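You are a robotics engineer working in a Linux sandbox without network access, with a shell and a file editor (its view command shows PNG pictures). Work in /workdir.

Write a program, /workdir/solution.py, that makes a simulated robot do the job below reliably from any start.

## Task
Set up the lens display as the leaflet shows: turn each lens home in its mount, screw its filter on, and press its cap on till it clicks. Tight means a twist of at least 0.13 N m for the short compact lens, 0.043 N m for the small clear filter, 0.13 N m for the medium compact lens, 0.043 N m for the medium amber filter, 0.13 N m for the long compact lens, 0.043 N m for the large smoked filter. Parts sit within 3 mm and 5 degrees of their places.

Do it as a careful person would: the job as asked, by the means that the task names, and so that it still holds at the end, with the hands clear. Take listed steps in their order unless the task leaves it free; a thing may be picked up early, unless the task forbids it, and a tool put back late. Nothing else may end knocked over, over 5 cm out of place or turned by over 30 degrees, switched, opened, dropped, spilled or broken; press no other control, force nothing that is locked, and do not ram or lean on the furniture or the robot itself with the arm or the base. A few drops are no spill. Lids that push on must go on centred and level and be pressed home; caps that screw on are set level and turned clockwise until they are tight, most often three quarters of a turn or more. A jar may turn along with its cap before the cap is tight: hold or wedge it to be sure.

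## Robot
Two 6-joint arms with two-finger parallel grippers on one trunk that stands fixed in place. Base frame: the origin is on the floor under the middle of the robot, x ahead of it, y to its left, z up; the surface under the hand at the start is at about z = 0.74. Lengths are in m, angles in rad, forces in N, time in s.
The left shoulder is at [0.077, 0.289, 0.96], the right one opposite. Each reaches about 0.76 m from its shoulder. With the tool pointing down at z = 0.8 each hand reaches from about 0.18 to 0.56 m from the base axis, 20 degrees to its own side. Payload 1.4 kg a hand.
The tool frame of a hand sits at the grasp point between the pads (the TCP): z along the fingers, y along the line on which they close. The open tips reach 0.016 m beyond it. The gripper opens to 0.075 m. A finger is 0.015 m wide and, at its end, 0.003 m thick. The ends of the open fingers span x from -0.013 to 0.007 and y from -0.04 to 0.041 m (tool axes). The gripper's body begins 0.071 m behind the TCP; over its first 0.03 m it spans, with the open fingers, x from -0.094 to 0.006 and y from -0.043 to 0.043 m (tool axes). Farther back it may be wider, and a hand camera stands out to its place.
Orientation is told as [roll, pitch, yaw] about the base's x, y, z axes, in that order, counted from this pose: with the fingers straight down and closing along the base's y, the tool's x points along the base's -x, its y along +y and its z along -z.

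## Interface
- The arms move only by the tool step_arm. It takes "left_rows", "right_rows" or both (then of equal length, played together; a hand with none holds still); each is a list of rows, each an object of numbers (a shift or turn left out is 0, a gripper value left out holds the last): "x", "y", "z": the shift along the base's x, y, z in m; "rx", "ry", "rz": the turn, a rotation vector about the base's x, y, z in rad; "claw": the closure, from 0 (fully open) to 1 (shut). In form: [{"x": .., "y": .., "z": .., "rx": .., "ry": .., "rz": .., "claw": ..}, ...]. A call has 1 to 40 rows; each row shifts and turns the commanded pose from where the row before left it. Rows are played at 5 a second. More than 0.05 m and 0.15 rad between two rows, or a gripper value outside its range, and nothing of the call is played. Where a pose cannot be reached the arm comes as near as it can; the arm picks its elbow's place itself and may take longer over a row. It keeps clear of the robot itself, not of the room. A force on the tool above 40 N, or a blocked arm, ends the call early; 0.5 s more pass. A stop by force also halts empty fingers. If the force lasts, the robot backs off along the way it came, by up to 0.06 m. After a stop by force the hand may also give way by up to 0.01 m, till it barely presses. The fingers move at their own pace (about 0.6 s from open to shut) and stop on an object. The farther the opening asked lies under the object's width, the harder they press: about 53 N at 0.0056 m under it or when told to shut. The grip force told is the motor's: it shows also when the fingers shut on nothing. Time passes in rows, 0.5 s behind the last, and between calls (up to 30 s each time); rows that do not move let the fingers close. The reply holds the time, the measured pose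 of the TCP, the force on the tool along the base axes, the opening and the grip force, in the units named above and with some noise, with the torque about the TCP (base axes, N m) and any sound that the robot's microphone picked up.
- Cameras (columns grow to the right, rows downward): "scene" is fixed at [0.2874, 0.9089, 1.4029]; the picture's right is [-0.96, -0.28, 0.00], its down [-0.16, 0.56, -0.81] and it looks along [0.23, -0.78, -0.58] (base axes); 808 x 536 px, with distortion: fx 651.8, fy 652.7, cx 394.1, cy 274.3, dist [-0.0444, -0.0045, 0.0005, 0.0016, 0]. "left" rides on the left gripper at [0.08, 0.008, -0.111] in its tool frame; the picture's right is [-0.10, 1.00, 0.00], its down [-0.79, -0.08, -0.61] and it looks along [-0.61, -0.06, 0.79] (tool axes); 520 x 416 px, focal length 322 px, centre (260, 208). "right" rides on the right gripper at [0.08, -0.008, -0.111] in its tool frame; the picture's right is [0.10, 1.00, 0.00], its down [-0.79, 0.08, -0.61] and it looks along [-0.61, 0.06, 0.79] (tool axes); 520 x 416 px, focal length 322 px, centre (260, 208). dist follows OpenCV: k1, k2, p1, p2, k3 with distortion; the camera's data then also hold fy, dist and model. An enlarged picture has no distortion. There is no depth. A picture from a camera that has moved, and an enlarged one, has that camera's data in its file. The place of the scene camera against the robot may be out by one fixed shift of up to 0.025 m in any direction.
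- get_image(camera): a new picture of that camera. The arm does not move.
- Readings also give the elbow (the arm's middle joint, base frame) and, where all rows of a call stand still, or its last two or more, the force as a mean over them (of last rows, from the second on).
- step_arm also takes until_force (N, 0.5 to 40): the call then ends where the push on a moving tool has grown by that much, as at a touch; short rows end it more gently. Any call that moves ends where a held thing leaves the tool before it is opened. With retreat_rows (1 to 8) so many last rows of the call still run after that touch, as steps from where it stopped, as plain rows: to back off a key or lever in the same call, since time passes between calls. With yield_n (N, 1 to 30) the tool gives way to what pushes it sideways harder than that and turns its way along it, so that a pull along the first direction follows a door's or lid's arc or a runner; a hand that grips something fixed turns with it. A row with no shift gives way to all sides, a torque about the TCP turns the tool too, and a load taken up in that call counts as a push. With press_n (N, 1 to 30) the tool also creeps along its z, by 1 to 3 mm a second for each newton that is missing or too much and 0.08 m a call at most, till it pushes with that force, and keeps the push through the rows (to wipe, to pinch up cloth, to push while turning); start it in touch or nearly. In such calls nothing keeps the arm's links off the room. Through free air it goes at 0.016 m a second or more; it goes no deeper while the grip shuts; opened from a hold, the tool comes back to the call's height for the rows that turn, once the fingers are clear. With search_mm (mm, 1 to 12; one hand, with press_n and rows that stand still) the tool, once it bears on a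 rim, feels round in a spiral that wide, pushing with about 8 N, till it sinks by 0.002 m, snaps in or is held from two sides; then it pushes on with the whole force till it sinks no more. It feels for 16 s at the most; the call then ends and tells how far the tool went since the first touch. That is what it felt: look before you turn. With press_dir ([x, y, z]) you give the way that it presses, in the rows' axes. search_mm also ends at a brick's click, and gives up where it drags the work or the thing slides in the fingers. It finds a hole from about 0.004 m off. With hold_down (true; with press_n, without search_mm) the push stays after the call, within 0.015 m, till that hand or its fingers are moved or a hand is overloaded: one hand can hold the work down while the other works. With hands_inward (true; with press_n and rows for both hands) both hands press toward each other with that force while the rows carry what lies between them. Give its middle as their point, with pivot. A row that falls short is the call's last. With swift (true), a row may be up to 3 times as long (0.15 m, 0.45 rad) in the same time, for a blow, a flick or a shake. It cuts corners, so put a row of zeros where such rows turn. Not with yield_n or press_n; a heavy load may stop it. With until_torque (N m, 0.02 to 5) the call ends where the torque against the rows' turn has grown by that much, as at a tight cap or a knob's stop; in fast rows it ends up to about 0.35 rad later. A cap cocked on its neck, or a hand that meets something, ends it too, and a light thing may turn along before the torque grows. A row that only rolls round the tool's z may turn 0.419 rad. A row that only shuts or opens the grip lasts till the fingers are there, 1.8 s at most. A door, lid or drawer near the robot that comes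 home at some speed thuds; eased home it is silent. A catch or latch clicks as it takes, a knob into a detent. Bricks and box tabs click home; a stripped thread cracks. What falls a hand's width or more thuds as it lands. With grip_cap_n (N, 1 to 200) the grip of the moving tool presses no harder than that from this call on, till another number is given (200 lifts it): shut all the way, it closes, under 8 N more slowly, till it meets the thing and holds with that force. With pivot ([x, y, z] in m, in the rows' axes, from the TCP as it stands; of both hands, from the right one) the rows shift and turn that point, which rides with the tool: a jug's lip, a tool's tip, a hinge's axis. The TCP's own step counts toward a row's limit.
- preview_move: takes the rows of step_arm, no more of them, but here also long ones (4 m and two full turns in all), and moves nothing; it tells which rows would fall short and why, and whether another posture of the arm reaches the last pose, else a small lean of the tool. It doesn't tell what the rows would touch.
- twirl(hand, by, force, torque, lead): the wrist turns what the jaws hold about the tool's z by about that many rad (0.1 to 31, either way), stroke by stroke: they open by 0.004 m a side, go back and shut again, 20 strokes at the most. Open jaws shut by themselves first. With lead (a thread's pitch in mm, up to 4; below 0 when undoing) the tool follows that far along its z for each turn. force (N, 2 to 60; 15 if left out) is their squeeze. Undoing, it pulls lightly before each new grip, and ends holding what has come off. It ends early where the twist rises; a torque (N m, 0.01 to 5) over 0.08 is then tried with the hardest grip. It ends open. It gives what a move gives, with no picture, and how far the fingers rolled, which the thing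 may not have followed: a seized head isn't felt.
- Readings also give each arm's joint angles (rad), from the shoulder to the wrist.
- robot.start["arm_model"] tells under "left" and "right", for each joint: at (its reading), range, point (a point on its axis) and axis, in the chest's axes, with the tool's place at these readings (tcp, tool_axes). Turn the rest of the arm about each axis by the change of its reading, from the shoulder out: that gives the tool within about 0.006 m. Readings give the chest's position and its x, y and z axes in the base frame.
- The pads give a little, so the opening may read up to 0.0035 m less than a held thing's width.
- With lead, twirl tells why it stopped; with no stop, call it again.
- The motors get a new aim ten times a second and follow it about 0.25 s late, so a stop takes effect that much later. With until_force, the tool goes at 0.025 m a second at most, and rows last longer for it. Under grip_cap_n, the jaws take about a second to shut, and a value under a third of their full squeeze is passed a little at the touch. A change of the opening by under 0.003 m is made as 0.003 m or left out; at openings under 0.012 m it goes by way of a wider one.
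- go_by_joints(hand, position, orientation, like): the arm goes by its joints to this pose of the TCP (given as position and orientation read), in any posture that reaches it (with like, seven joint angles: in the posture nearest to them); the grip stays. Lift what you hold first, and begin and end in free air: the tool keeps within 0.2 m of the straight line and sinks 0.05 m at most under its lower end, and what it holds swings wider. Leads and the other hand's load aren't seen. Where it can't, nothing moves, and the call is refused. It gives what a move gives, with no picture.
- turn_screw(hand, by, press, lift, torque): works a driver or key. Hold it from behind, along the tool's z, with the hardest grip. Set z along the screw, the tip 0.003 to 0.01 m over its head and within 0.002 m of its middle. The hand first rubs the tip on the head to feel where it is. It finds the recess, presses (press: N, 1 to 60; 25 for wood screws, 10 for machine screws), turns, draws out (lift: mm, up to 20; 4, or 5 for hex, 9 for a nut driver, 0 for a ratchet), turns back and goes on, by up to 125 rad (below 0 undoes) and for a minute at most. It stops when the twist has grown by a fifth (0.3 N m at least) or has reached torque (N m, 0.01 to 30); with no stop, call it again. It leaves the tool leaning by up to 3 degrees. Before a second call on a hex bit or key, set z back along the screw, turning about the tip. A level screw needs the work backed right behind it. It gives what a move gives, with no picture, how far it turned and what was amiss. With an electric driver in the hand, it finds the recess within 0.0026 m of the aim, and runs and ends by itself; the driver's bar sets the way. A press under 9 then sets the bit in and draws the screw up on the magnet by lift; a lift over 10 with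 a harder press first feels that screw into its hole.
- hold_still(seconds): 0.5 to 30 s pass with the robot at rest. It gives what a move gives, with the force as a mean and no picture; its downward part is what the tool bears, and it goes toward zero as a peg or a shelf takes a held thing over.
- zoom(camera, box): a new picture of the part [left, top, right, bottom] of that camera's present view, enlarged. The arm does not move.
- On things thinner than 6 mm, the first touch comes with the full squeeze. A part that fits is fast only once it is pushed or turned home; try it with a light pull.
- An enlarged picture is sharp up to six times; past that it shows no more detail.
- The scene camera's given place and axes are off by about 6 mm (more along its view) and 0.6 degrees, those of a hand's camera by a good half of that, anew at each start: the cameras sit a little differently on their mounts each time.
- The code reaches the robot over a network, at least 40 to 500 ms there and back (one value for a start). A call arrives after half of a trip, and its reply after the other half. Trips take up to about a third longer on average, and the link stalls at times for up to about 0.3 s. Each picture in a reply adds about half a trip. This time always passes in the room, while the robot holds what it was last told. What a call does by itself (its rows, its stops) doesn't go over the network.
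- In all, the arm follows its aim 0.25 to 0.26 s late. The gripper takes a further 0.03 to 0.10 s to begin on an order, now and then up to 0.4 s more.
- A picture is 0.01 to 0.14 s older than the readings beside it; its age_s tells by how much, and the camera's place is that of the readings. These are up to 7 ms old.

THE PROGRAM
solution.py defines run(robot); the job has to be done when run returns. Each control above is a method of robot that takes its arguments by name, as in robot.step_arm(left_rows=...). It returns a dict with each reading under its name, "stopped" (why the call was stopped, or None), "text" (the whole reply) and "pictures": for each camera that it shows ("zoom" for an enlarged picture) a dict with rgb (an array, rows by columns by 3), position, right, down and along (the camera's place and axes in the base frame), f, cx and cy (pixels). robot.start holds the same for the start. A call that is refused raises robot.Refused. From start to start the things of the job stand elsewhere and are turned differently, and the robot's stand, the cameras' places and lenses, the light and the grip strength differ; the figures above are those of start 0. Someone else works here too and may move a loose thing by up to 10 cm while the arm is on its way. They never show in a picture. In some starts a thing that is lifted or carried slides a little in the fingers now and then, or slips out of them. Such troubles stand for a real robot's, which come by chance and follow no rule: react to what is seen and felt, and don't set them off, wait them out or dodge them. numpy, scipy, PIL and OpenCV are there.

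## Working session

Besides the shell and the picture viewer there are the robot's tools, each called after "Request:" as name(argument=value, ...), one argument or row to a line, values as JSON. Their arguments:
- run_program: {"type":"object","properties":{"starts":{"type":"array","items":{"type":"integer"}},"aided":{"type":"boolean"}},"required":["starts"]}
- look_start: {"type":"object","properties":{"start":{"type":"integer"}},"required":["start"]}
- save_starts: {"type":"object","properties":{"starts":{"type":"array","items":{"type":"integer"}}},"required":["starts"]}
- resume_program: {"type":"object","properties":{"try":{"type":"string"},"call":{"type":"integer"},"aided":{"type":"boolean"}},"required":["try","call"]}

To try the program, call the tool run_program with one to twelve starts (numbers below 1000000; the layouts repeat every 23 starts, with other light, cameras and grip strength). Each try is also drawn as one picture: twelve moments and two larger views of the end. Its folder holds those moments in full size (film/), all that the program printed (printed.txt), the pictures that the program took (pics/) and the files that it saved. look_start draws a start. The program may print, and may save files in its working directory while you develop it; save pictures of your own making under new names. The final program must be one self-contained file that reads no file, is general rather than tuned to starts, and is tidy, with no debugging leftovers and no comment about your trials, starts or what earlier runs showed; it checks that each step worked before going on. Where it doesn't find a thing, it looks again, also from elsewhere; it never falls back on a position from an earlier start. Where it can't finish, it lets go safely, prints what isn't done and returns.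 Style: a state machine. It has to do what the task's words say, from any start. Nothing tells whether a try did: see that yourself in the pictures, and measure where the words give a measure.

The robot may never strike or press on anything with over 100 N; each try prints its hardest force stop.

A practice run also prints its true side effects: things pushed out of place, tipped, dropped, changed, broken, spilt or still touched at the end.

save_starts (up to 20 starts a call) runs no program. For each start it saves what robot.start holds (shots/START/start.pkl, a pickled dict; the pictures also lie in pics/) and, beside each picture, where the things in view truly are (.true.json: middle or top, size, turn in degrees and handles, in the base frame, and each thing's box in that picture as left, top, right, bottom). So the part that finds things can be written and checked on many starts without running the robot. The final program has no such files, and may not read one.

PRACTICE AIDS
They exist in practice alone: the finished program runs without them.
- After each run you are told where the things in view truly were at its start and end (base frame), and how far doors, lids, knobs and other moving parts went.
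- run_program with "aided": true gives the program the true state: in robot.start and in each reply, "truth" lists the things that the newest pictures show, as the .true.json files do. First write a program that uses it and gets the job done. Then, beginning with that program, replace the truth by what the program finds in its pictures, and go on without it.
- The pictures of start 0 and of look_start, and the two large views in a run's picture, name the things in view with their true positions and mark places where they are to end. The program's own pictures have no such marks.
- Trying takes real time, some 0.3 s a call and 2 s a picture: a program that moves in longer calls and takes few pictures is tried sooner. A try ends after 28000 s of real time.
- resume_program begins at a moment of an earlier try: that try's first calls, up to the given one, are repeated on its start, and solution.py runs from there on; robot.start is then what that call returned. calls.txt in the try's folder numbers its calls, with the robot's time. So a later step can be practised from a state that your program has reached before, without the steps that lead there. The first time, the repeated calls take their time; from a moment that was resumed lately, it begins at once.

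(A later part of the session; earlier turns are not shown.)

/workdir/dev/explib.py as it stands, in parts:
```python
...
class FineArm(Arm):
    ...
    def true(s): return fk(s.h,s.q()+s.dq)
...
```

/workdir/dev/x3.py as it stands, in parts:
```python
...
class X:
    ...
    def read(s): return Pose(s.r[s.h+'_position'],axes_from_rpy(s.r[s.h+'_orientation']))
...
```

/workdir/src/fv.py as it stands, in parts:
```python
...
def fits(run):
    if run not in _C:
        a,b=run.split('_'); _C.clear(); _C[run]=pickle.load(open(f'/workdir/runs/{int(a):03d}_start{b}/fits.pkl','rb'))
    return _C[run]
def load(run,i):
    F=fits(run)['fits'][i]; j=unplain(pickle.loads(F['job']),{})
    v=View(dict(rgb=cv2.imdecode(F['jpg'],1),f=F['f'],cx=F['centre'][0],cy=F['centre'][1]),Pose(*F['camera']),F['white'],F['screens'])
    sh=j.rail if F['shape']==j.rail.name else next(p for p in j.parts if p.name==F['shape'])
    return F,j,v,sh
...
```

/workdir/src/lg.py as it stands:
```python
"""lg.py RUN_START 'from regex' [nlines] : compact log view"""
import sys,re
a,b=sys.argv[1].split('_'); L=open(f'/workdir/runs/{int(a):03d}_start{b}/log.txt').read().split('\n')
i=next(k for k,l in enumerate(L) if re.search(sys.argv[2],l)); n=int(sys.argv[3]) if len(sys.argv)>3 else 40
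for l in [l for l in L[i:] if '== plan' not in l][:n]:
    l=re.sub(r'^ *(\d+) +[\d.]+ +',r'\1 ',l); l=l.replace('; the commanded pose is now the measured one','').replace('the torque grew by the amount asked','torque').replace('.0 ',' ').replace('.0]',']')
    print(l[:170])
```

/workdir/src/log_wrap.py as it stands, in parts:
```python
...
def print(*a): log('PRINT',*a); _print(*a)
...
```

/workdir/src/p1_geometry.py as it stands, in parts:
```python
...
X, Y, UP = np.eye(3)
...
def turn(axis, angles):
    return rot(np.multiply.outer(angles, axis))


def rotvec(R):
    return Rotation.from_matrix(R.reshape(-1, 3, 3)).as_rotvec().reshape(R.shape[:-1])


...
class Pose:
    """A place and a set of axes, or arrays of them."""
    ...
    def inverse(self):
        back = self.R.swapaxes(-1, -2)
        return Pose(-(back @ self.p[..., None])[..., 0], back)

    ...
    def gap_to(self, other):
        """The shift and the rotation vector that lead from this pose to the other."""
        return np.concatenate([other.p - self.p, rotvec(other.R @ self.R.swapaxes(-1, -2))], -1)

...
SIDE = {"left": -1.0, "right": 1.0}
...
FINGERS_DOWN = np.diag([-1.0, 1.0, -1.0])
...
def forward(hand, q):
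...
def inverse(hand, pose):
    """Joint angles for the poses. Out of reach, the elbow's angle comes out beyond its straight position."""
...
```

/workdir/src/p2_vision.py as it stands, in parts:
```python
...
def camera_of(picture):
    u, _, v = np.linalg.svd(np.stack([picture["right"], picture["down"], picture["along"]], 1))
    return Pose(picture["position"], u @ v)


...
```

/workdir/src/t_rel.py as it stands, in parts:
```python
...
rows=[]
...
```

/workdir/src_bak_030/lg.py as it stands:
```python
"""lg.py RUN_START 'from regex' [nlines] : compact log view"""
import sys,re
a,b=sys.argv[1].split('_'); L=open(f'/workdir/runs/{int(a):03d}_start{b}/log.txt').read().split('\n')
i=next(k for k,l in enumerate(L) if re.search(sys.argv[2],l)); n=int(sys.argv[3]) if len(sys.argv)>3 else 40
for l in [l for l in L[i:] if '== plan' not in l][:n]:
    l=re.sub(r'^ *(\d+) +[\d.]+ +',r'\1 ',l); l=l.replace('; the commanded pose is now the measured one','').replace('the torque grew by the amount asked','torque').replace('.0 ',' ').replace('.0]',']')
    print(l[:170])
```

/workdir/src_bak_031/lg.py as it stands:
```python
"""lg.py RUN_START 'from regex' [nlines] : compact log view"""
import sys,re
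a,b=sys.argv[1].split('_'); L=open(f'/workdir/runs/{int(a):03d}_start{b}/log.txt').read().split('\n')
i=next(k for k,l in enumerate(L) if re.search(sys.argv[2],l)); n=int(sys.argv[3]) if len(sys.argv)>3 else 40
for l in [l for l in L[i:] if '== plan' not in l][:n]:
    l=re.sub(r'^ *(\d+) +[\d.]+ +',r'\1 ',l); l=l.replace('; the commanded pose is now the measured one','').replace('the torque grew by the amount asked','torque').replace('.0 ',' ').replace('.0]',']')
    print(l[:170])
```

```bash
cd /workdir/src; sed -n 301,600p p7_*.py; cat log_wrap.py; cat build.py
```

```text
        return self.find

    # States: fetching a part

    def next_part(self):
        while self.waiting:
            self.part = self.waiting.pop(0)
            self.setbacks = self.moves = self.tries = 0
            if isinstance(self.part, Lens):
                return self.find
            if self.part.base.done:
                return self.find if self.part.pose is None else self.plan
        self.part = None
        return self.finish

    def look_over(self, place):
        """Looks for the part round this place, from two sides; tells whether it is there."""
        place = np.minimum(place, [np.inf, np.inf, TABLE + 0.04])
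        self.use(self.nearest_arm(place))
        for wish in ((0.22, 0.1, 0.0), (0.3, 0.2, 0.6)):
            if self.view_from_afar(place, *wish):
                self.search([self.arm.look(place + spokes(8) * 0.13)], [self.part])
                if self.part.pose is not None:
                    return True
        return False

    def find(self):
        part = self.part
        if part.pose is not None and self.look_over(part.middle):
            return self.plan
        for view in self.views_all_round():
            self.search([view], [part])
            if part.pose is not None and self.look_over(part.middle):
                return self.plan
        self.setbacks += 2
        raise Trouble("it is not to be seen")

    def plan(self):
        part = self.part
        self.moves += 1
        if self.moves > 30:
            self.setbacks = max(self.setbacks, SETBACKS)
            raise Trouble("it gets no nearer to its seat")
        self.move = plan_move(self.arms, part, self.free(), self.things())
        far = min(length((part.middle - shoulder)[:2]) for shoulder in SHOULDER.values()) > 0.6
        if isinstance(part, Lens) and abs(part.pose.axis[2]) < 0.3 and far and not (self.move and self.move.cost < 9):
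            return self.roll
        if self.move is None:
            part.pose, place = None, part.middle
            self.look_over(place)
            raise Trouble("no arm can take it where it is")
        return self.pick

    def roll(self):
        """Rolls a lens that lies too far out to be gripped a little nearer, under the fingertips."""
        lens = self.part
        self.use(self.nearest_arm(lens.middle))
        arm = self.arm
        tool, _ = plan_roll(arm, lens, self.things())
        self.go(tool.shifted(tool.axis * -0.02 + UP * 0.03), 0.05)
        if not self.sight(lens, 0.025):
            return self.find
        tool, way = plan_roll(arm, lens, self.things())
        arm.set_gap(0.004)
        arm.line(tool.shifted(UP * 0.012))
        arm.settle(tool.shifted(UP * 0.008), 0.003, 0.005)
        arm.lower(tool, 2.5)
        arm.line(arm.pose.shifted(way), pace=0.003, load=arm.load)
        arm.line(arm.pose.shifted(UP * 0.04), pace=0.008)
        lens.pose = lens.pose.shifted(way / 2)
        return self.plan

    def pick(self):
        self.use(self.move.arm)
        arm, part, planned = self.arm, self.part, squared(self.part.pose)
        tool = planned @ self.move.grip
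        self.go(tool.shifted(tool.axis * -BACK_OFF), opening(part))
        if not self.sight(part, 0.025):
            return self.find

        def grasp():
            return Pose(part.pose.p, rot(swing(planned.axis, squared(part.pose).axis)) @ planned.R) @ self.move.grip

        change, tool = tool.gap_to(grasp()), grasp()
        if length(change[:3]) > 0.02 or length(change[3:]) > 10 * DEG or arm.room(arm.joints(tool)) < 0.03:
            return self.plan
        arm.line(tool.shifted(tool.axis * -0.035))
        arm.settle(tool.shifted(tool.axis * -0.035), 0.003, 0.005)
        arm.line(tool.shifted(UP * 0.003), pace=0.008)
        if not (self.sight(part, 0.006) or self.sight(part, 0.02)):
            raise Trouble("it is not between the fingers")
        arm.settle(grasp(), *((0.0015, 0.0008) if isinstance(part, Disc) else (0.002, 0.002)))
        arm.set_gap(0, CARRYING_GRIP)
        self.check_hold()
        arm.held, arm.hold = part, between_pads(arm.pose.inverse() @ grasp() @ self.move.grip.inverse())
        part.lifted = True
        arm.line(arm.pose.shifted(UP * HOVER), pace=0.008)
        self.check_hold()
        return self.insert if self.move.place is None else self.set_down

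    def set_down(self):
        arm, part, place = self.arm, self.part, self.move.place
        self.go(self.tool_at(place).shifted(UP * HOVER))
        self.sight_held()
        arm.line(arm.placing(place).shifted(UP * 0.012))
        arm.lower(arm.placing(place).shifted(UP * 0.003), 2)
        self.check_hold()
        part.pose = pointing((arm.pose @ arm.hold).p, place.axis)
        self.release()
        if self.setbacks >= SETBACKS:
            return self.next_part
        return self.find_display if self.display_lost else self.plan

    # States: fitting a part

    def insert(self):
        """Lowers the part into its seat. After a miss it aims a little to one side, then to another."""
        arm, part = self.arm, self.part
        self.go(self.hover_over(self.tool_at(part.seat())))
        if not self.sight_held():
            raise Trouble("it is not to be seen in the hand")
        aside = turn(UP, math.atan2(*(arm.pose.p - (arm.pose @ arm.mount).p)[1::-1])) @ SEEK[self.tries % len(SEEK)]
        foot, rim = arm.hold @ (UP * -part.height), aside + UP * (part.slack + part.entry)
        arm.line(arm.placing(part.seat()).shifted(rim + UP * 0.028))
        self.check_hold()
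        if not self.sight_seat(0.025):
            self.display_lost = True
            raise Trouble("its seat is not to be seen")
        self.tries += 1
        self.close_in(lambda: arm.placing(part.seat()).shifted(rim + UP * 0.009))
        tool = arm.placing(part.seat())
        arm.line(tool.shifted(rim + UP * 0.003), pace=0.003)
        arm.settle(tool.shifted(rim + UP * 0.002), 0.0007, 0.0015, foot)
        arm.sound = None
        arm.lower(tool.shifted(aside + UP * part.slack), 4)
        self.check_hold()
        if isinstance(part, Cap):
            return self.press_on
        miss = (arm.pose @ arm.hold) @ (UP * -part.height) - part.seat() @ (UP * (part.slack - part.height))
        if not -0.007 < miss[2] < 0.003 or length(miss[:2]) > 0.0035:
            return self.withdraw
        part.pose, part.seated = part.seat(), True
        self.release()
        return self.tighten

    def withdraw(self):
        self.arm.line(self.arm.pose.shifted(UP * 0.025), pace=0.005)
        if self.tries % 4 == 0:
            raise Trouble("it does not go into its seat")
        return self.insert

    def press_on(self):
        """Presses the cap, harder step by step, till it is heard to snap in, and once more to be sure it is home."""
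        arm, part = self.arm, self.part
        place = arm.pose
        for force in CAP_FORCES:
            snapped = arm.sound in SNAPS
            if arm.press(wrench(UP * -force), at=place) or snapped:
                break
        arm.press(wrench(), rows=2)
        if arm.sound not in SNAPS:
            return self.withdraw
        part.pose, part.seated = part.seat(), True
        self.release()
        if arm.sound not in SNAPS:
            raise Trouble("it sprang off again")
        part.done = True
        return self.next_part

    def regrip(self, grip):
        """Closes the fingers on the seated part; gives by how much they had to be raised to get it alone."""
        arm, part, raised = self.arm, self.part, 0
        for _ in range(4):
            arm.settle((Pose(part.pose.p) @ grip).shifted(UP * raised), 0.0014, 0.0008)
            arm.set_gap(0, TURNING_GRIP)
            if -0.003 < self.gripped() < 0.0008:
                return raised
            raised += 0.0015 * np.sign(self.gripped())
            arm.set_gap(opening(part))
        raise Trouble("the fingers do not get a hold of it on its seat")

    def tighten(self):
        part = self.part
        self.placed()
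        arm, grips = plan_stroke(self.arms, part, self.things())
        self.use(arm)
        tool = Pose(part.pose.p) @ grips[0]
        self.go(tool.shifted(tool.axis * -BACK_OFF), opening(part))
        if not self.sight_seat(0.02, 0.6):
            raise Trouble("it is not to be seen on its seat")
        self.close_in(lambda: (Pose(part.pose.p) @ grips[0]).shifted(UP * 0.006))
        turned, push = 0, wrench(UP * -3.5)
        while turned < part.most_turn:
            grips = grips.shifted(UP * self.regrip(grips[0]))
            start = arm.pose
            arm.press(push)
            stopped = arm.follow(Pose(part.pose.p) @ grips[1:], push, until_torque=part.twist)
            angle = (0.5 - rotvec(arm.pose.R @ start.R.T)[2]) % (2 * math.pi) - 0.5
            if stopped and angle < 10 * DEG:
                part.done = True
                self.release()
                return self.next_part
            turned += max(angle, 0.3)
            arm.press(wrench(), rows=1)
            arm.set_gap(opening(part))
            back = grips[min(int(angle / (5 * DEG)), len(grips.p) - 1)::-1]
            arm.follow((Pose(part.pose.p) @ back[(len(back.p) - 1) % 2::2]).shifted(UP * 0.001))
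        raise Trouble("it does not come tight")

    # States: getting out of trouble, and the end

    def recover(self):
        arm, part = self.arm, self.part
        if part is None:
            return self.survey if self.waiting and self.setbacks < 3 else None
        if arm.held and not part.seated and self.holds() and len(self.free()):
            arm.line(arm.pose.shifted(UP * 0.03))
            places = resting(part, self.free(), [UP])
            tools = Pose(places.p[:, None]) @ Pose(R=turn(UP, HEADINGS)) @ arm.hold.inverse()
            cost = handling(arm, part, tools, self.things()).min(-1) + 3 * length(places.p - arm.pose.p)
            self.move.place = places[cost.argmin()]
            return self.set_down
        self.placed()
        self.release()
        if self.setbacks >= SETBACKS:
            return self.next_part
        near_seat = part.pose is not None and length(part.pose.p - part.seat().p) < 0.07
        return self.inspect if near_seat else self.find

    def inspect(self):
        """Looks whether the part is on its seat, rests awry on it, or is gone. A loose cap is taken again."""
        part = self.part
        self.use(self.nearest_arm(part.seat().p))
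        part.pose, part.seated = part.seat(), True
        there = self.view_from_afar(part.pose.p - UP * 0.02, 0.2, 0.35) and self.sits()
        part.seated = there and not isinstance(part, Cap)
        if part.seated:
            return self.tighten
        return self.plan if there or self.sight(part, 0.02) else self.find

    def finish(self):
        self.park()
        return None


def between_pads(hold):
    """The pose of a part in the tool's frame once the pads have centred and squared it."""
    pivot = hold @ (UP * -(hold.p @ hold.axis))
    hold = hold.turned(swing(hold.axis, unit(hold.axis * [1, 0, 1])), about=pivot)
    return Pose(hold.p * [1, 0, 1], hold.R)


def rail_sights(rail, pictures):
    """What `calibrate_joints` needs, from those of the pictures that show all three mounts."""
    for arm, picture in pictures:
        view = arm.view_of(picture, OPEN)
        found = find_rail(view, rail)
        if found and found[1] == rail.colours:
            fit = fit_pose([view], rail, found[0].pose, FINE[1:], (0.05, 0.05, 0.05, 0.2, 0.2, 0.2))
            if min(fit.count(colour) for colour in rail.colours) > 20:
                q = inverse(arm.hand, camera_of(picture) @ arm.given_mount.inverse())
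                covariance = 4 * np.linalg.inv(fit.information + np.eye(6)) + np.diag(np.repeat([0.001, 0.003], 3) ** 2)
                yield arm, q, arm.pose_at(q).inverse() @ fit.pose, covariance


def run(robot):
    Job(robot).run()


# ======== development logging (not part of the final program) ========
import pickle, time, traceback, zlib
NAMES={'short lens':'short compact lens','medium lens':'medium compact lens','long lens':'long compact lens','clear filter':'small clear filter','amber filter':'medium amber filter','smoked filter':'large smoked filter','small cap':'small pinch cap','medium cap':'medium pinch cap','large cap':'large pinch cap','lens display rail':'lens display rail'}
TRACE=[]; LOGF=[]; FITS=[]; TRUTH={}; CUR={'n':0,'clock':0,'job':None}; SNAP={}
def mm(v): return '['+' '.join('%.1f'%(x*1000) for x in np.ravel(v))+']'
def log(*a): LOGF.append('%4d %6.1f '%(CUR['n'],CUR['clock'])+' '.join(str(x) for x in a))
class Spy:
    def __init__(s,robot): s._r=robot; s.start=robot.start; s.Refused=robot.Refused
    def __getattr__(s,name):
        f=getattr(s._r,name)
        def call(**k):
            r=f(**k); CUR['n']+=1; CUR['clock']=r.get('clock',CUR['clock'])
            for t in r.get('truth') or []: TRUTH[t['name']]=t
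            tx=r.get('text',''); j=CUR['job']
            if j and j.part and j.arm:
                a=j.arm; pic=list(r.get('pictures',{}).values()) if name in('zoom','get_image') else []; t=TRUTH.get(NAMES[j.part.name])
                TRACE.append(dict(n=CUR['n'],call=name,clock=r.get('clock'),hand=a.hand,part=j.part.name,pos=r.get(a.hand+'_position'),ori=r.get(a.hand+'_orientation'),cam=[(p['position'],p['right'],p['down'],p['along'],p.get('age_s')) for p in pic],true=t and (t['centre'],t['tilt'],t['yaw']),hold=(a.hold.p,a.hold.R) if a.held else None,offsets=a.offsets,shift=a.shift,aim=a.aim,F=r.get(a.hand+'_ft_force')))
            if name=='hold_still': log('    still moving')
            if name=='step_arm':
                h='left' if 'left_rows' in k else 'right'
                snd=[l for l in tx.split('\n') if any(w in l.lower() for w in ('sound','click','thud','crack','heard'))]
                if r['stopped'] or snd: log('      !',r['stopped'],snd)
                if CUR.get('verbose'): log('        rows',len(k[h+'_rows']),'F',r[h+'_ft_force'],'T',r[h+'_wrist_torque'],'gap',r[h+'_finger_gap'],'z %.4f'%r[h+'_position'][2])
            return r
        return call
def wrap(cls,name,after=None,before=None):
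    f=getattr(cls,name)
    def g(self,*a,**k):
        n=CUR['n']; b=before(self,*a,**k) if before else None
        r=f(self,*a,**k)
        if after: after(self,r,CUR['n']-n,b,*a,**k)
        return r
    g.__name__=name; setattr(cls,name,g)
def tr(p):
    t=TRUTH.get(NAMES[p.name]); return '' if not t else 'true %s tilt %s yaw %s'%(mm(t['centre']),t['tilt'],t['yaw'])
def snap(j):
    r=[a.robot for a in j.arms]; pics=j.pictures; j.robot=None; j.pictures=[]
    for a in j.arms: a.robot=None; a.reply={k:v for k,v in a.reply.items() if k!='pictures'}; a.lens.rgb=None
    b=pickle.dumps(plain(j,{})); j.robot=r[0]; j.pictures=pics
    for a in j.arms: a.robot=r[0]
    return b
def plain(o,memo):
    if id(o) in memo: return memo[id(o)]
    if isinstance(o,(Job,Arm,Part,Rail,Pose,Move,View)):
        d={'__cls':type(o).__name__}; memo[id(o)]=d
        for k,v in o.__dict__.items():
            if not callable(v): d[k]=plain(v,memo)
        return d
    if isinstance(o,list): return [plain(x,memo) for x in o]
    if isinstance(o,tuple): return tuple(plain(x,memo) for x in o)
    return o
def unplain(o,memo):
    if id(o) in memo: return memo[id(o)]
    if isinstance(o,dict) and '__cls' in o:
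        x=object.__new__(globals()[o['__cls']]); memo[id(o)]=x
        for k,v in o.items():
            if k!='__cls': setattr(x,k,unplain(v,memo))
        return x
    if isinstance(o,list): return [unplain(x,memo) for x in o]
    if isinstance(o,tuple): return tuple(unplain(x,memo) for x in o)
    return o
def enter(name):
    def before(j):
        p=j.part; log('==',name,p.name if p else '',j.arm.hand if j.arm else '',(mm(p.middle) if p.pose is not None else 'nowhere')+' '+tr(p) if p else '')
        CUR['verbose']=name in VERBOSE
        if name not in ('survey','calibrate'): SNAP[CUR['n'],name]=snap(j)
    return before
for s_ in STATES: wrap(Job,s_,before=enter(s_))
def after_plan(j,r,n,b):
    m=j.move
    if m: log('   move',m.arm.hand,'lean %.0f cost %.1f'%(math.acos(-m.grip.axis[2])/DEG*np.sign(1e-6-m.grip.R[2,0]),m.cost),'seat' if m.place is None else mm(m.place.p)+str(m.place.axis.round(1)),'spots',len(j.free()))
wrap(Job,'plan',after_plan)
def after_cal(j,r,n,b):
    for a in j.arms: log('   ',a.hand,(a.offsets/DEG).round(1),mm(a.shift))
    for p in j.parts: log('   ',p.name,'nowhere' if p.pose is None else mm(p.middle)+str(p.pose.axis.round(2)),tr(p))
    pickle.dump([(a.hand,p) for a,p in j.pictures],open('survey.pkl','wb'))
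wrap(Job,'calibrate',after_cal)
_fit_pose=fit_pose; LAST=[]
def fit_pose(*a,**k):
    f=_fit_pose(*a,**k); LAST.append(f); return f
def keep(view,j,**k):
    FITS.append(dict(n=CUR['n'],jpg=cv2.imencode('.png',view.rgb)[1],f=view.f,centre=view.centre,camera=(view.camera.p,view.camera.R),white=view.white,screens=view.screens,job=snap(j),**k))
def after_match(j,f,n,b,view,shape,guess,reach,spread,tilts=()):
    held=j.arm.held is shape and not shape.seated; ok=shape.matches(f)
    log('    match#%d'%len(FITS),shape.name,'held' if held else '','OK' if ok else 'FAIL','%.2f %d'%(f.share(),f.count()),'d',mm(f.pose.p-guess.p),'tilt %.1f'%(angle_between(f.pose.axis,guess.axis)/DEG))
    keep(view,j,kind='match',shape=shape.name,guess=(guess.p,guess.R),fit=(f.pose.p,f.pose.R),reach=reach,spread=spread,ok=ok,truth=dict(TRUTH))
wrap(Job,'match',after_match,lambda *a,**k:LAST.clear())
LEADS=[]
wrap(Arm,'nudge',lambda a,r,n,b,goal,point:LEADS.append((CUR['n'],a.hand,b,a.q,a.aim-a.give(a.q,a.load),a.pose@point-goal@point)),lambda a,*x:a.q)
def after_sync(a,r,n,b):
    if length(a.pose.p-b[0].p)>0.002: log('    sync moved',mm(a.pose.p-b[0].p),'lead',(b[1]/DEG).round(1),((a.aim-a.q)/DEG).round(1))
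wrap(Arm,'sync',after_sync,lambda a:(a.pose,a.aim-a.q))
wrap(Job,'sits',lambda j,r,n,b:log('    sits',r))
def after_search(j,r,n,b,views,wanted):
    if len(views)==1:
        p=wanted[0]; log('    search#%d'%len(FITS),p.name,'nowhere' if p.pose is None else mm(p.middle)+str(p.pose.axis.round(2)),tr(p))
        keep(views[0],j,kind='search',shape=p.name,fit=None if p.pose is None else (p.pose.p,p.pose.R),ok=p.pose is not None)
    LAST.clear()
wrap(Job,'search',after_search)
def after_settle(a,r,n,b,goal,across,height,point=np.zeros(3)): log('    settle',b,'->',mm(a.pose@point-goal@point),'rot %.1f'%(length(a.pose.gap_to(goal)[3:])/DEG),'calls',n)
wrap(Arm,'settle',after_settle,lambda a,goal,across,height,point=np.zeros(3):mm(a.pose@point-goal@point))
wrap(Arm,'lower',lambda a,r,n,b,goal,push:log('    lower',mm(a.pose.p-goal.p),'rot %.1f'%(length(a.pose.gap_to(goal)[3:])/DEG),'calls',n,tr(a.held) if a.held else ''))
wrap(Arm,'set_gap',lambda a,r,n,b,gap,squeeze=None:log('    grip',mm(a.gap),a.reply[a.hand+'_grasp_force'],'moved',mm(a.pose.p-b)) if gap==0 else None,lambda a,*x,**k:a.pose.p)
def after_follow(a,r,n,b,poses,load=None,**o):
    if 'until_torque' in o: log('    stroke %.0f of %.0f'%(-rotvec(a.pose.R@b.R.T)[2]/DEG,-rotvec(poses.R[-1]@b.R.T)[2]/DEG),'lean %.0f'%(math.acos(-b.axis[2])/DEG),'off',mm(a.pose.p-poses.p[-1]),'T',a.reply[a.hand+'_wrist_torque'],'F',a.reply[a.hand+'_ft_force'],'gap',mm(a.gap))
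wrap(Arm,'follow',after_follow,lambda a,*x,**k:a.pose)
wrap(Arm,'press',lambda a,r,n,b,load,rows=2,at=None:log('    press',load[:3],'moved',mm(a.pose.p-at.p),'rot %.1f'%(length(a.pose.gap_to(at)[3:])/DEG),'F',a.reply[a.hand+'_ft_force'],'gap',mm(a.gap)) if at is not None else None)
_print=print
def print(*a): log('PRINT',*a); _print(*a)
class Halt(Exception): pass
def run(robot):
    spy=Spy(robot); j=Job(spy) if RESUME is None else unplain(pickle.loads(zlib.decompress(RESUME[2])),{})
    CUR['job']=j
    try:
        if RESUME is None: j.run()
        else:
            CUR['n']=RESUME[0]; j.robot=spy
            for a in j.arms: a.robot=spy
            j.survey=getattr(j,RESUME[1]); j.run()
    except Halt: log('halt')
    except Exception: log(traceback.format_exc()); _print(traceback.format_exc()[-600:])
    open('log.txt','w').write('\n'.join(LOGF)+'\n'); pickle.dump(dict(fits=FITS,snap=SNAP,leads=LEADS,trace=TRACE),open('fits.pkl','wb'))
"""build.py [final] [resume=RUN:call:state] [verbose=a,b] [extra=file] [parts=N]"""
import sys,glob,pickle,zlib,re
o=dict(a.split('=',1) if '=' in a else (a,1) for a in sys.argv[1:])
s=''.join(open(f).read() for f in sorted(glob.glob('/workdir/src/p[0-9]_*.py')))
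if 'final' not in o:
    res=None
    if 'resume' in o:
        run,n,st=o['resume'].split(':'); S=pickle.load(open(glob.glob(f'/workdir/runs/{run}*/fits.pkl')[0],'rb'))['snap']; res=(int(n),st,zlib.compress(S[int(n),st]))
    job=s[s.index('    # States: getting to know'):]; states=[n for n in re.findall(r'\n    def (\w+)\(self\):',job)]
    s+='\nRESUME=%r\nVERBOSE=%r\nSTATES=%r\n'%(res,o.get('verbose','').split(','),states)+open('/workdir/src/log_wrap.py').read()
    if 'parts' in o: s+='''
def halt_(j):
    if len(j.waiting)<=9-%s: raise Halt
wrap(Job,'next_part',before=halt_)
'''%o['parts']
    if 'extra' in o: s+=open(o['extra']).read()
compile(s,'s','exec'); open('/workdir/solution.py','w').write(s); print(len(s.split('\n')),'lines')
```

```bash
cd /workdir/src; cat > t19.py <<'E'
import pickle,glob,sys,numpy as np
src=''.join(open(f).read() for f in sorted(glob.glob('/workdir/src/p[0-9]_*.py')))
exec(src)
np.set_printoptions(precision=2,suppress=True,linewidth=200)
for st in sys.argv[1:]:
    D=pickle.load(open(f'/workdir/runs/032_start{st}/fits.pkl','rb'))
    S=pickle.load(open(f'/workdir/shots/{st}/start.pkl','rb'))
    def tool(hand,pos,ori):
        roll,pitch,yaw=ori
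        return Pose(pos,turn(UP,yaw)@turn(Y,pitch)@turn(X,roll)@FINGERS_DOWN)
    gm={}
    for h in SIDE:
        T=tool(h,S[h+'_position'],S[h+'_orientation']); gm[h]=T.inverse()@camera_of(S['pictures'][h])
        print(h,'given mount',gm[h].p*1000, 'roundtrip',forward(h,inverse(h,T)).gap_to(T)*1000)
    last=None;k=0
    for t in D['trace']:
        if t['pos'] is not None: last=t
        if t['cam'] and last and last['hand']==t['hand']:
            c=t['cam'][0]; cam=camera_of(dict(position=c[0],right=c[1],down=c[2],along=c[3]))
            T=tool(t['hand'],last['pos'],last['ori']); P=cam@gm[t['hand']].inverse()
            k+=1
            if k%12==0: print(t['n'],t['call'],t['hand'],last['call'],'pos' if t['pos'] is not None else '',T.gap_to(P)*1000,c[4], (T.inverse()@cam).p*1000)
E
python t19.py 6 | head -70
```

```text
left given mount [  81.96    6.34 -110.49] roundtrip [ 0.  0. -0.  0.  0.  0.]
right given mount [  80.65   -9.14 -111.54] roundtrip [ 0. -0.  0. -0. -0. -0.]
211 zoom left hold_still  [-0.3   0.18  1.   -1.11  1.54 -0.57] 0.117 [  81.57    6.94 -111.55]
245 zoom left hold_still  [ 0.15 -0.23  0.64 -0.2   0.79  0.34] 0.103 [  81.31    6.08 -110.87]
296 zoom left hold_still  [ 0.1   0.13  0.68 -0.39  1.01 -0.79] 0.087 [  81.46    6.54 -111.15]
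329 zoom left hold_still  [ 0.54 -0.26  0.43 -0.46  1.4  -1.48] 0.106 [  81.1     6.49 -110.68]
366 zoom left hold_still  [-2.09  0.22  0.03 -2.7   0.68 -1.69] 0.116 [  82.04    8.56 -110.76]
411 zoom left hold_still  [-1.03  0.15  1.15 -1.1   1.7   0.21] 0.1 [  81.72    7.27 -111.91]
452 zoom left hold_still  [ 0.86 -0.99  0.38  0.19  0.65 -0.48] 0.11 [  80.56    6.2  -110.36]
493 zoom left hold_still  [-1.03  0.28  0.41 -1.49  0.36 -1.92] 0.087 [  82.24    7.41 -111.29]
544 zoom right hold_still  [-1.27 -0.06  0.24 -0.18 -0.16  0.33] 0.098 [  81.3    -8.21 -112.1 ]
585 zoom left hold_still  [-1.98  0.43  0.3  -2.07 -0.09 -0.59] 0.108 [  82.19    8.47 -110.92]
665 zoom left hold_still  [ 1.   -1.61  0.58  0.42  0.13 -0.61] 0.097 [  79.95    6.45 -110.24]
713 zoom left hold_still  [-1.95  0.28 -0.21 -1.3  -0.07 -0.25] 0.104 [  82.15    8.35 -110.39]
822 zoom left hold_still  [-0.23 -0.04  1.14 -0.58 -0.02  0.16] 0.108 [  81.42    6.23 -111.49]
866 zoom left hold_still  [-0.86  0.44  0.79 -0.5   1.12 -0.29] 0.097 [  81.73    7.22 -111.49]
1026 zoom right go_by_joints  [-1.53  0.14  0.02  0.26 -0.65  0.74] 0.109 [  81.48   -7.94 -111.87]
1069 zoom right go_by_joints  [-0.19  0.42 -0.02 -0.13 -0.18  0.5 ] 0.112 [  80.75   -8.75 -111.58]
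1101 zoom right hold_still  [-1.45  0.48  0.37 -0.86  0.2   0.06] 0.097 [  80.72   -7.7  -112.24]
1140 zoom right hold_still  [-0.86  0.42  0.35 -0.38  0.02  0.49] 0.087 [  80.66   -8.32 -112.06]
1182 zoom right hold_still  [-1.08  0.25  0.2  -0.05 -1.22 -0.08] 0.113 [  81.1    -8.21 -112.04]
1220 zoom right hold_still  [-0.94  0.38  0.39 -0.72 -0.12  1.52] 0.109 [  80.68   -8.41 -112.15]
```

```bash
cd /workdir/src; cat > t19.py <<'E'
import pickle,glob,sys,numpy as np
src=''.join(open(f).read() for f in sorted(glob.glob('/workdir/src/p[0-9]_*.py')))
exec(src)
np.set_printoptions(precision=2,suppress=True,linewidth=200)
def tool(hand,pos,ori):
    roll,pitch,yaw=ori
    return Pose(pos,turn(UP,yaw)@turn(Y,pitch)@turn(X,roll)@FINGERS_DOWN)
for st in sys.argv[1:]:
    D=pickle.load(open(f'/workdir/runs/032_start{st}/fits.pkl','rb'))
    last=None; rows={'left':[],'right':[]}
    for t in D['trace']:
        if t['pos'] is not None: last=t
        if t['cam'] and last and last['hand']==t['hand']:
            c=t['cam'][0]; cam=camera_of(dict(position=c[0],right=c[1],down=c[2],along=c[3]))
            rows[t['hand']].append((tool(t['hand'],last['pos'],last['ori']),cam,t['n'],last['call']))
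    for h,r in rows.items():
        if len(r)<5: continue
        A=np.concatenate([np.hstack([T.R,np.eye(3)]) for T,c,*_ in r]); y=np.concatenate([c.p-T.p for T,c,*_ in r])
        x=np.linalg.lstsq(A,y,rcond=None)[0]; e=(y-A@x).reshape(-1,3)*1000
        print(st,h,len(r),'mount',x[:3]*1000,'bias',x[3:]*1000,'rms',e.std(0),'max',np.abs(e).max(0))
        Rm=np.array([rotvec((T.R.T@c.R)@(r[0][0].R.T@r[0][1].R).T) for T,c,*_ in r])*1000
        print('   rot sd mrad',Rm.std(0))
        if st==sys.argv[1] and h=='left':
            for (T,c,n,l),ee in list(zip(r,e))[:400:5]: print('    ',n,l,T.p,ee)
E
python t19.py 6 0 1 14| head -90
```

```text
6 left 160 mount [  80.4     7.86 -110.79] bias [-1.14 -1.39 -0.22] rms [0.22 0.16 0.25] max [1.26 0.84 1.79]
   rot sd mrad [0.64 1.08 0.57]
     185 go_by_joints [0.55 0.5  0.87] [ 0.08  0.01 -0.22]
     197 hold_still [0.58 0.52 0.82] [-0.16 -0.01  0.1 ]
     209 hold_still [0.59 0.53 0.78] [-0.01  0.04 -0.04]
     227 hold_still [0.45 0.12 0.83] [ 0.01 -0.13  0.43]
     239 step_arm [0.42 0.13 0.8 ] [ 0.13  0.11 -0.14]
     258 hold_still [0.42 0.12 0.83] [ 0.26  0.03 -0.31]
     269 hold_still [0.42 0.13 0.8 ] [ 0.13 -0.03 -0.09]
     296 hold_still [0.58 0.36 0.87] [ 0.21 -0.08  0.15]
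     310 step_arm [0.62 0.37 0.78] [ 0.03 -0.14 -0.06]
     325 hold_still [0.54 0.14 0.84] [ 0.14  0.19 -0.27]
     336 hold_still [0.51 0.15 0.83] [0.06 0.03 0.3 ]
     347 hold_still [0.51 0.15 0.82] [-0.33 -0.14 -0.06]
     369 step_arm [0.51 0.15 0.81] [-0.03 -0.04  0.14]
     397 go_by_joints [0.37 0.27 0.8 ] [-0.2  -0.11  0.02]
     409 hold_still [0.38 0.29 0.77] [-0.06 -0.07 -0.14]
     424 hold_still [0.28 0.1  0.83] [-0.19  0.13  0.01]
     444 hold_still [0.26 0.11 0.83] [0.24 0.03 0.3 ]
     461 go_by_joints [0.62 0.17 0.86] [-1.26 -0.84 -1.79]
     472 step_arm [0.6  0.17 0.83] [-0.1   0.12  0.29]
     493 hold_still [0.58 0.16 0.86] [-0.18  0.01 -0.24]
     504 hold_still [0.6  0.17 0.83] [ 0.05 -0.06  0.11]
     585 hold_still [0.42 0.12 0.86] [-0.16  0.01  0.39]
     648 go_by_joints [ 0.33 -0.19  0.81] [ 0.1  -0.25  0.29]
     661 hold_still [ 0.33 -0.2   0.78] [ 0.34  0.12 -0.06]
     677 hold_still [0.54 0.14 0.87] [ 0.13 -0.29  0.12]
     704 hold_still [0.51 0.15 0.88] [-0.15 -0.01 -0.03]
     715 hold_still [0.51 0.15 0.84] [ 0.16 -0.11 -0.3 ]
     799 hold_still [ 0.39 -0.22  0.8 ] [ 0.18 -0.01  0.08]
     820 go_by_joints [0.63 0.17 0.9 ] [-0.26 -0.    0.03]
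     831 hold_still [0.59 0.17 0.88] [0.1  0.32 0.1 ]
     842 hold_still [0.6  0.17 0.87] [0.18 0.04 0.15]
     870 hold_still [0.57 0.15 0.89] [0.34 0.07 0.06]
6 right 81 mount [  80.6    -7.77 -110.92] bias [-0.27 -1.05  0.74] rms [0.2  0.16 0.35] max [0.43 0.44 2.7 ]
   rot sd mrad [0.64 1.02 0.53]
0 left 714 mount [  80.39    7.85 -110.85] bias [ 1.29  0.54 -0.23] rms [0.17 0.19 0.17] max [0.93 1.05 0.77]
   rot sd mrad [0.74 1.02 0.66]
0 right 135 mount [  80.46   -7.85 -111.19] bias [0.84 0.55 0.19] rms [0.21 0.22 0.19] max [0.86 1.14 0.54]
   rot sd mrad [0.71 0.95 0.68]
1 left 156 mount [  80.48    7.91 -110.87] bias [ 1.49 -0.1  -0.24] rms [0.18 0.13 0.19] max [0.61 0.38 1.4 ]
   rot sd mrad [0.96 1.01 0.78]
1 right 218 mount [  81.08   -7.9  -109.85] bias [0.83 0.23 1.76] rms [0.25 0.27 0.3 ] max [1.66 1.58 2.46]
   rot sd mrad [0.9  1.46 0.71]
14 left 337 mount [  80.47    7.91 -110.95] bias [-1.41 -0.27 -0.29] rms [0.17 0.17 0.23] max [1.19 0.47 2.68]
   rot sd mrad [1.15 0.9  0.62]
14 right 50 mount [  80.38   -8.06 -110.9 ] bias [-0.98 -0.25  0.54] rms [0.2 0.2 0.2] max [0.5  0.74 0.85]
   rot sd mrad [0.73 0.88 0.51]
```

```bash
cd /workdir/src; python sm.py 32 - cap; python lg.py 32_6 '== pick medium cap' 110 | grep -v "still moving" | cut -c1-190
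```

```text
0 small cap 1135-1206 PIp<snap>
0 medium cap 1206-3333 PIpwIpwIpwIpw!DPIpwIpwIpwIpw!DPIpwIpwIpwIpw!DPIpwIpwIpwIpw!DPIpwIpwIpw
0 large cap 3333-3409 PIp<snap>
1 small cap 1312-1373 PIp<snap>
1 medium cap 1373-1531 PIpwIpwIp<snap>
1 large cap 1531-1818 PIpwIpwIpwIpw!DPIp<snap>
5 small cap 866-922 PIp<snap>
5 medium cap 922-968 PIp<snap>
5 large cap 968-1022 PIp<snap>
6 small cap 1004-1066 PIp<snap>
6 medium cap 1066-1246 PIpwIpwIpwIpw!D!D!D!D!D!D!D!D!D!D!D!D
8 small cap 1131-1181 PIp<snap>
8 medium cap 1181-1246 PIp<snap>
8 large cap 1246-1418 PIpwIpwIpwIpw!D!D!D!D!D!D!D!D!D!D!D!D
9 small cap 1098-1163 PIp<snap>
9 medium cap 1163-1230 PIp<snap>
9 large cap 1230-1344 PIpwIp<snap>
14 small cap 1529-1631 PIpwIp<snap>
14 large cap 1631-1876 PIpwIpwIpwIpw!D!D!D!D!D!D!D!D!D!D!D!D
18 small cap 1440-1961 PIpwIpwIpwIpw!DPIpwIpwIpwI!D!fPIp<snap>
18 medium cap 1961-2180 PIpwIpwIpwIpw!DPIp<snap>
18 large cap 2180-2464 PIpwIpwIpwIpw!DPIp<snap>
1066 == pick medium cap right [521.1 -217.8 749.9] true [514 -214 759] tilt 0 yaw -44.0
1069 match#53 medium cap  OK 0.85 79 d [-7.5 0.4 6] tilt 0.6
1070 settle [0.8 0.1 -0.1] -> [0.8 0.1 -0.1] rot 0.2 calls 0
1072 match#54 medium cap  OK 0.94 87 d [-0.5 0.8 -0.3] tilt 0.7
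1074 settle [-3.2 -1 2.8] -> [0.8 -1.2 -0.4] rot 0.3 calls 2
1075 grip [47.5] 28.2 moved [-1.1 0.8 -0.6]
1076 == insert medium cap right [513.2 -216.6 755.6] true [510 -214 803] tilt 1 yaw -43.0
1086 match#55 medium cap held OK 0.95 57 d [-1.1 -0 1.4] tilt 0.9
1095 match#56 medium lens  OK 0.91 152 d [-0.8 -0 -0.4] tilt 0.2
1104 match#57 medium lens  OK 0.95 163 d [-1.9 0.6 0.9] tilt 0.2
1105 settle [-0.1 -0.7 -1.4] -> [-0.1 -0.7 -1.4] rot 0.3 calls 0
1109 lower [-0.6 -0.7 -1.4] rot 0.3 calls 4 true [510 151 823] tilt 1 yaw -4.0
1109 == press_on medium cap right [510.7 151.9 830.4] true [510 151 823] tilt 1 yaw -4.0
1110 press [-0. -0. -7.] moved [0.5 -1.1 -0.4] rot 0.1 F [1.3, 0.5, 6.9] gap [47.5]
1111 press [ -0.  -0. -10.] moved [-1.1 -0.5 -1.7] rot 0.1 F [1.5, 1.1, 11.3] gap [47.5]
1112 press [ -0.  -0. -13.] moved [-2 -1.4 -3.3] rot 0.5 F [-0.2, 1.0, 13.7] gap [47.5]
1113 ! stopped in row 2 (right hand): the arm was blocked (hand on something outside) []
1113 press [ -0.  -0. -16.] moved [1 0.1 1.5] rot 0.4 F [-1.9, -2.5, 5.1] gap [47.5]
1114 == withdraw medium cap right [510.7 151.9 830.4] true [510 152 823] tilt 1 yaw -4.0
1115 == insert medium cap right [510.7 151.9 830.4] true [507 148 836] tilt 2 yaw -4.0
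1117 sync moved [2.6 2.6 9.7] lead [ 0.2 -0.7 -1.3 -0.4  0.7  0.4] [ 0.2 -0.6  0.2 -0.8  0.6  0.3]
1125 match#58 medium cap held OK 0.95 52 d [0.3 0.6 0.4] tilt 0.3
1134 match#59 medium lens  OK 0.87 129 d [3 -1.4 -1.3] tilt 0.3
1143 match#60 medium lens  OK 0.91 145 d [-0.4 -1.3 0.2] tilt 0.1
1147 settle [-1.4 -0.3 0.1] -> [-0.2 -0.5 -1.5] rot 0.2 calls 3
1151 lower [-1.1 -0.1 -0.4] rot 0.3 calls 4 true [511 151 823] tilt 0 yaw -13.0
1151 == press_on medium cap right [512 152.5 835.7] true [511 151 823] tilt 0 yaw -13.0
1152 press [-0. -0. -7.] moved [-1.1 0.6 -0.2] rot 0.1 F [0.4, 1.1, 7.9] gap [47.5]
1153 press [ -0.  -0. -10.] moved [-2 0.3 -1.5] rot 0.3 F [1.4, 0.9, 9.3] gap [47.5]
1154 press [ -0.  -0. -13.] moved [-3.8 -0 -3.6] rot 0.8 F [-1.7, -0.3, 13.4] gap [47.5]
1155 ! stopped in row 2 (right hand): the arm was blocked (hand on something outside) []
1155 press [ -0.  -0. -16.] moved [-1.9 1.4 1.3] rot 0.3 F [-1.1, -1.9, 5] gap [47.4]
1156 == withdraw medium cap right [512 152.5 835.7] true [511 151 823] tilt 1 yaw -10.0
1157 == insert medium cap right [512 152.5 835.7] true [507 148 835] tilt 2 yaw -10.0
1159 sync moved [4.4 2 10] lead [-0.2 -0.9 -2.4  0.6  0.4 -0.2] [-0.  -0.8 -0.9  0.4  0.5 -0.1]
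1167 match#61 medium cap held OK 1.00 54 d [1 0.6 1.3] tilt 0.8
1176 match#62 medium lens  OK 0.89 148 d [1.2 0.7 0] tilt 0.3
1185 match#63 medium lens  OK 0.93 158 d [-1.5 -0.5 -0.2] tilt 0.2
1186 settle [0.1 -0.3 -0.3] -> [0.1 -0.3 -0.3] rot 0.1 calls 0
1190 lower [-0 0.6 -0] rot 0.1 calls 4 true [510 151 824] tilt 1 yaw -9.0
1190 == press_on medium cap right [512.9 150.6 835.7] true [510 151 824] tilt 1 yaw -9.0
1191 press [-0. -0. -7.] moved [-1.4 0.3 -0.5] rot 0.4 F [1.3, 1.8, 6.4] gap [47.4]
1192 press [ -0.  -0. -10.] moved [-1.5 -0.7 -2.2] rot 0.8 F [-2.1, -1.0, 7] gap [47.4]
1193 ! stopped in row 2 (right hand): the arm was blocked (hand on something outside) []
1193 press [ -0.  -0. -13.] moved [0.2 0.9 1.3] rot 0.4 F [-1.4, -2.6, 3.8] gap [47.4]
1194 == withdraw medium cap right [512.9 150.6 835.7] true [511 151 823] tilt 1 yaw -9.0
1195 == insert medium cap right [512.9 150.6 835.7] true [506 146 832] tilt 2 yaw -9.0
1197 sync moved [3.2 2.9 6.1] lead [-0.2 -1.  -0.6 -0.9 -0.   0.2] [-0.1 -0.9  0.2 -0.4 -0.   0.3]
1205 match#64 medium cap held OK 0.98 54 d [0.3 0.5 -0.3] tilt 0.2
1214 match#65 medium lens  OK 0.91 128 d [0.9 0.3 -0.7] tilt 0.5
1223 match#66 medium lens  OK 0.94 159 d [-0.9 -0.4 0.7] tilt 0.1
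1225 settle [0.4 0.3 2.8] -> [-0.1 0.3 -0.7] rot 0 calls 1
1229 lower [0 0.5 0.7] rot 0.3 calls 4 true [512 153 824] tilt 1 yaw -10.0
1229 == press_on medium cap right [514.8 152.3 834.2] true [512 153 824] tilt 1 yaw -10.0
1230 press [-0. -0. -7.] moved [-0.5 -0.3 -1.2] rot 0.2 F [0.4, 1.0, 9.4] gap [47.4]
1231 press [ -0.  -0. -10.] moved [-1.9 -0.5 -2.8] rot 0.4 F [-2.4, -1.2, 8.4] gap [47.4]
1232 ! stopped in row 2 (right hand): the arm was blocked (hand on something outside) []
1232 press [ -0.  -0. -13.] moved [1.3 3.6 2.9] rot 1.1 F [0.6, -0.3, 0.1] gap [47.4]
1233 == withdraw medium cap right [514.8 152.3 834.2] true [514 154 825] tilt 1 yaw -10.0
1234 PRINT medium cap: it does not go into its seat
1234 == recover medium cap right [514.8 152.3 834.2] true [508 149 839] tilt 1 yaw -9.0
1235 == set_down medium cap right [504.6 144.6 864] true [503 144 863] tilt 3 yaw -9.0
```

```bash
cd /workdir/src; cat t_v3.py; cat sm.py; grep -n "class Cap" -A8 ../src_bak_031/p3_things.py; grep -n "class Disc" -A22 ../src_bak_031/p3_things.py; python -c "
import json,glob
d=json.load(open(glob.glob('/workdir/shots/0/pics/*scene.true.json')[0]))
for t in (d if isinstance(d,list) else d.get('things',d)): print(t)
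"; python sm.py 31 - cap; python sm.py 29 - cap;  python sm.py 30 - cap
```

```text
from t_rel2 import *
ims=[];lab=[]
for a in sys.argv[1:]:
    run,idx=a.split(':')
    for i in idx.split(','):
        F,j,v,sh=load(run,int(i)); fresh(j); f=refit(F,j,v,sh); ims.append(draw(v,[(sh,f.pose)],z=1.5,gamma=0.5)); lab.append('%s %s %.2f'%(run,i,f.share()))
mont(ims,'../v/a.png',2,1.0,lab)
"""sm.py RUN [starts] [part regex]: per part summary"""
import sys,re,glob
run=int(sys.argv[1]); st=sys.argv[2].split(',') if len(sys.argv)>2 and sys.argv[2]!='-' else None; pat=sys.argv[3] if len(sys.argv)>3 else '.'
for d in sorted(glob.glob(f'/workdir/runs/{run:03d}_start*'),key=lambda d:int(d.split('start')[1])):
    s=d.split('start')[1]
    if st and s not in st: continue
    out={}; part=None; strokes=[]; state=None
    for l in open(d+'/log.txt'):
        m=re.search(r'== (\w+) (\w+ (?:lens|filter|cap))',l)
        if m:
            state=m[1]
            if state!='next_part':
                part=m[2]; o=out.setdefault(part,dict(t0=int(l.split()[0]),ev=[],st=[]))
                c={'pick':'P','set_down':'D','insert':'I','withdraw':'w','roll':'R','recover':'!','inspect':'?','find':'f','tighten':'T','press_on':'p','find_display':'F'}.get(state,'')
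                o['ev'].append(c)
        if part is None: continue
        o['t1']=int(l.split()[0]) if l.split() and l.split()[0].isdigit() else o['t1']
        m=re.search(r'stroke (-?\d+) of',l)
        if m: o['st'].append(int(m[1]))
        if 'heard' in l: o['ev'].append('<'+re.search(r'heard: (\w+)',l)[1]+'>')
        if 'left the tool' in l and state!='tighten': o['ev'].append('<LEFT>')
    for p,o in out.items():
        if re.search(pat,p): print(s,p,'%d-%d'%(o['t0'],o['t1']),''.join(o['ev'])[:70],*([sum(x%360 if x<-20 else x for x in o['st']),o['st']] if o['st'] else []))
144:class Cap(Disc):
145-    rise, slack = 0.007, 0
146-
147-    def __init__(self, name, radius):
148-        super().__init__(name, radius, 0.007, 0.002, 0.001)
149-
150-
151-class Rail:
152-    """Three mounts in a row. The origin is on the table under the middle one and x runs along the row."""
95:class Disc(Part):
96-    """A filter or a cap: a thin ring to grip, with a thread or a plug under it."""
97-
98-    def __init__(self, name, radius, ring, plug, bevel):
99-        face = [(radius - bevel, -bevel, 0)] if bevel else []
100-        super().__init__(name, radius, ring + plug, 0.1,
101-                         face + [(radius, -ring, -bevel), (radius - 0.002, -ring - plug, -ring)])
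102-        self.entry, self.bite = plug, 0.0055
103-
104-    def edges(self, eye):
105-        return [silhouette(self.cylinders, eye)]
106-
107-    def pad(self, lean):
108-        x = -0.002 + 0.005 * np.minimum(lean / (35 * DEG), 1)
109-        return np.multiply.outer(x, X) + UP * Fingers.TIP, (0.0065 - x) * np.sin(lean)
110-
111-    def seat(self):
112-        """Where the disc belongs: `rise` above the front of its base."""
113-        return Pose(self.base.pose.p + UP * self.rise)
114-
115-    def matches(self, fit):
116-        return fit.share() > 0.45 and fit.count() > 22
117-
{'name': 'lens display rail', 'centre': [0.382, 0.076, 0.752], 'size': [0.29, 0.094, 0.024], 'yaw': 2.0, 'tilt': 0, 'foot_top_z': [0.74, 0.764], 'box': [373, 272, 562, 340]}
{'name': 'short compact lens', 'centre': [0.513, 0.229, 0.76], 'size': [0.05, 0.05, 0.04], 'yaw': 151.0, 'tilt': 0, 'foot_top_z': [0.74, 0.78], 'box': [343, 324, 377, 364]}
{'name': 'small clear filter', 'centre': [0.485, -0.248, 0.759], 'size': [0.042, 0.042, 0.01], 'yaw': -85.0, 'tilt': 0, 'foot_top_z': [0.754, 0.764], 'box': [436, 188, 457, 202]}
{'name': 'small pinch cap', 'centre': [0.503, -0.138, 0.759], 'size': [0.042, 0.042, 0.009], 'yaw': -80.0, 'tilt': 0, 'foot_top_z': [0.754, 0.763], 'box': [414, 213, 437, 229]}
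{'name': 'medium compact lens', 'centre': [0.601, 0.127, 0.767], 'size': [0.054, 0.054, 0.054], 'yaw': -83.0, 'tilt': 0, 'foot_top_z': [0.74, 0.794], 'box': [310, 268, 344, 311]}
{'name': 'medium amber filter', 'centre': [0.393, -0.117, 0.759], 'size': [0.049, 0.049, 0.01], 'yaw': -65.0, 'tilt': 0, 'foot_top_z': [0.754, 0.763], 'box': [468, 226, 495, 245]}
{'name': 'medium pinch cap', 'centre': [0.549, -0.203, 0.759], 'size': [0.049, 0.049, 0.009], 'yaw': -66.0, 'tilt': 0, 'foot_top_z': [0.754, 0.763], 'box': [398, 194, 423, 209]}
{'name': 'long compact lens', 'centre': [0.75, 0.514, 0.769], 'size': [0.058, 0.058, 0.078], 'yaw': -56.0, 'tilt': 90, 'foot_top_z': [0.74, 0.798], 'box': [70, 421, 125, 499]}
{'name': 'large smoked filter', 'centre': [0.439, -0.182, 0.759], 'size': [0.055, 0.055, 0.01], 'yaw': -45.0, 'tilt': 0, 'foot_top_z': [0.754, 0.763], 'box': [449, 205, 478, 224]}
{'name': 'large pinch cap', 'centre': [0.457, -0.072, 0.759], 'size': [0.055, 0.055, 0.009], 'yaw': -52.0, 'tilt': 0, 'foot_top_z': [0.754, 0.763], 'box': [427, 233, 457, 253]}
{'name': 'filter board', 'centre': [0.471, -0.16, 0.747], 'size': [0.232, 0.148, 0.014], 'yaw': -55.0, 'tilt': 0, 'foot_top_z': [0.74, 0.754], 'box': [388, 193, 506, 266]}
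{'name': 'lens holder', 'centre': [0.535, 0.42, 0.747], 'size': [0.24, 0.072, 0.015], 'yaw': -122.0, 'tilt': 0, 'foot_top_z': [0.74, 0.755], 'box': [196, 388, 387, 529]}
10 small cap 566-679 PI!DFfPIp<snap>
10 medium cap 679-722 PIp<snap>
10 large cap 722-828 PI!DFfPIp<snap>
16 small cap 666-770 PIpwIpwIpwIpw!!!!!!!!!!!!
20 medium cap 842-882 PIp<snap>
20 large cap 882-914 PIp<snap>
22 medium cap 518-551 PIp<snap>
22 large cap 551-594 PIp<snap>Traceback (most recent call last):
  File "/workdir/src/sm.py", line 8, in <module>
    for l in open(d+'/log.txt'):
             ~~~~^^^^^^^^^^^^^^
FileNotFoundError: [Errno 2] No such file or directory: '/workdir/runs/030_start20/log.txt'
```

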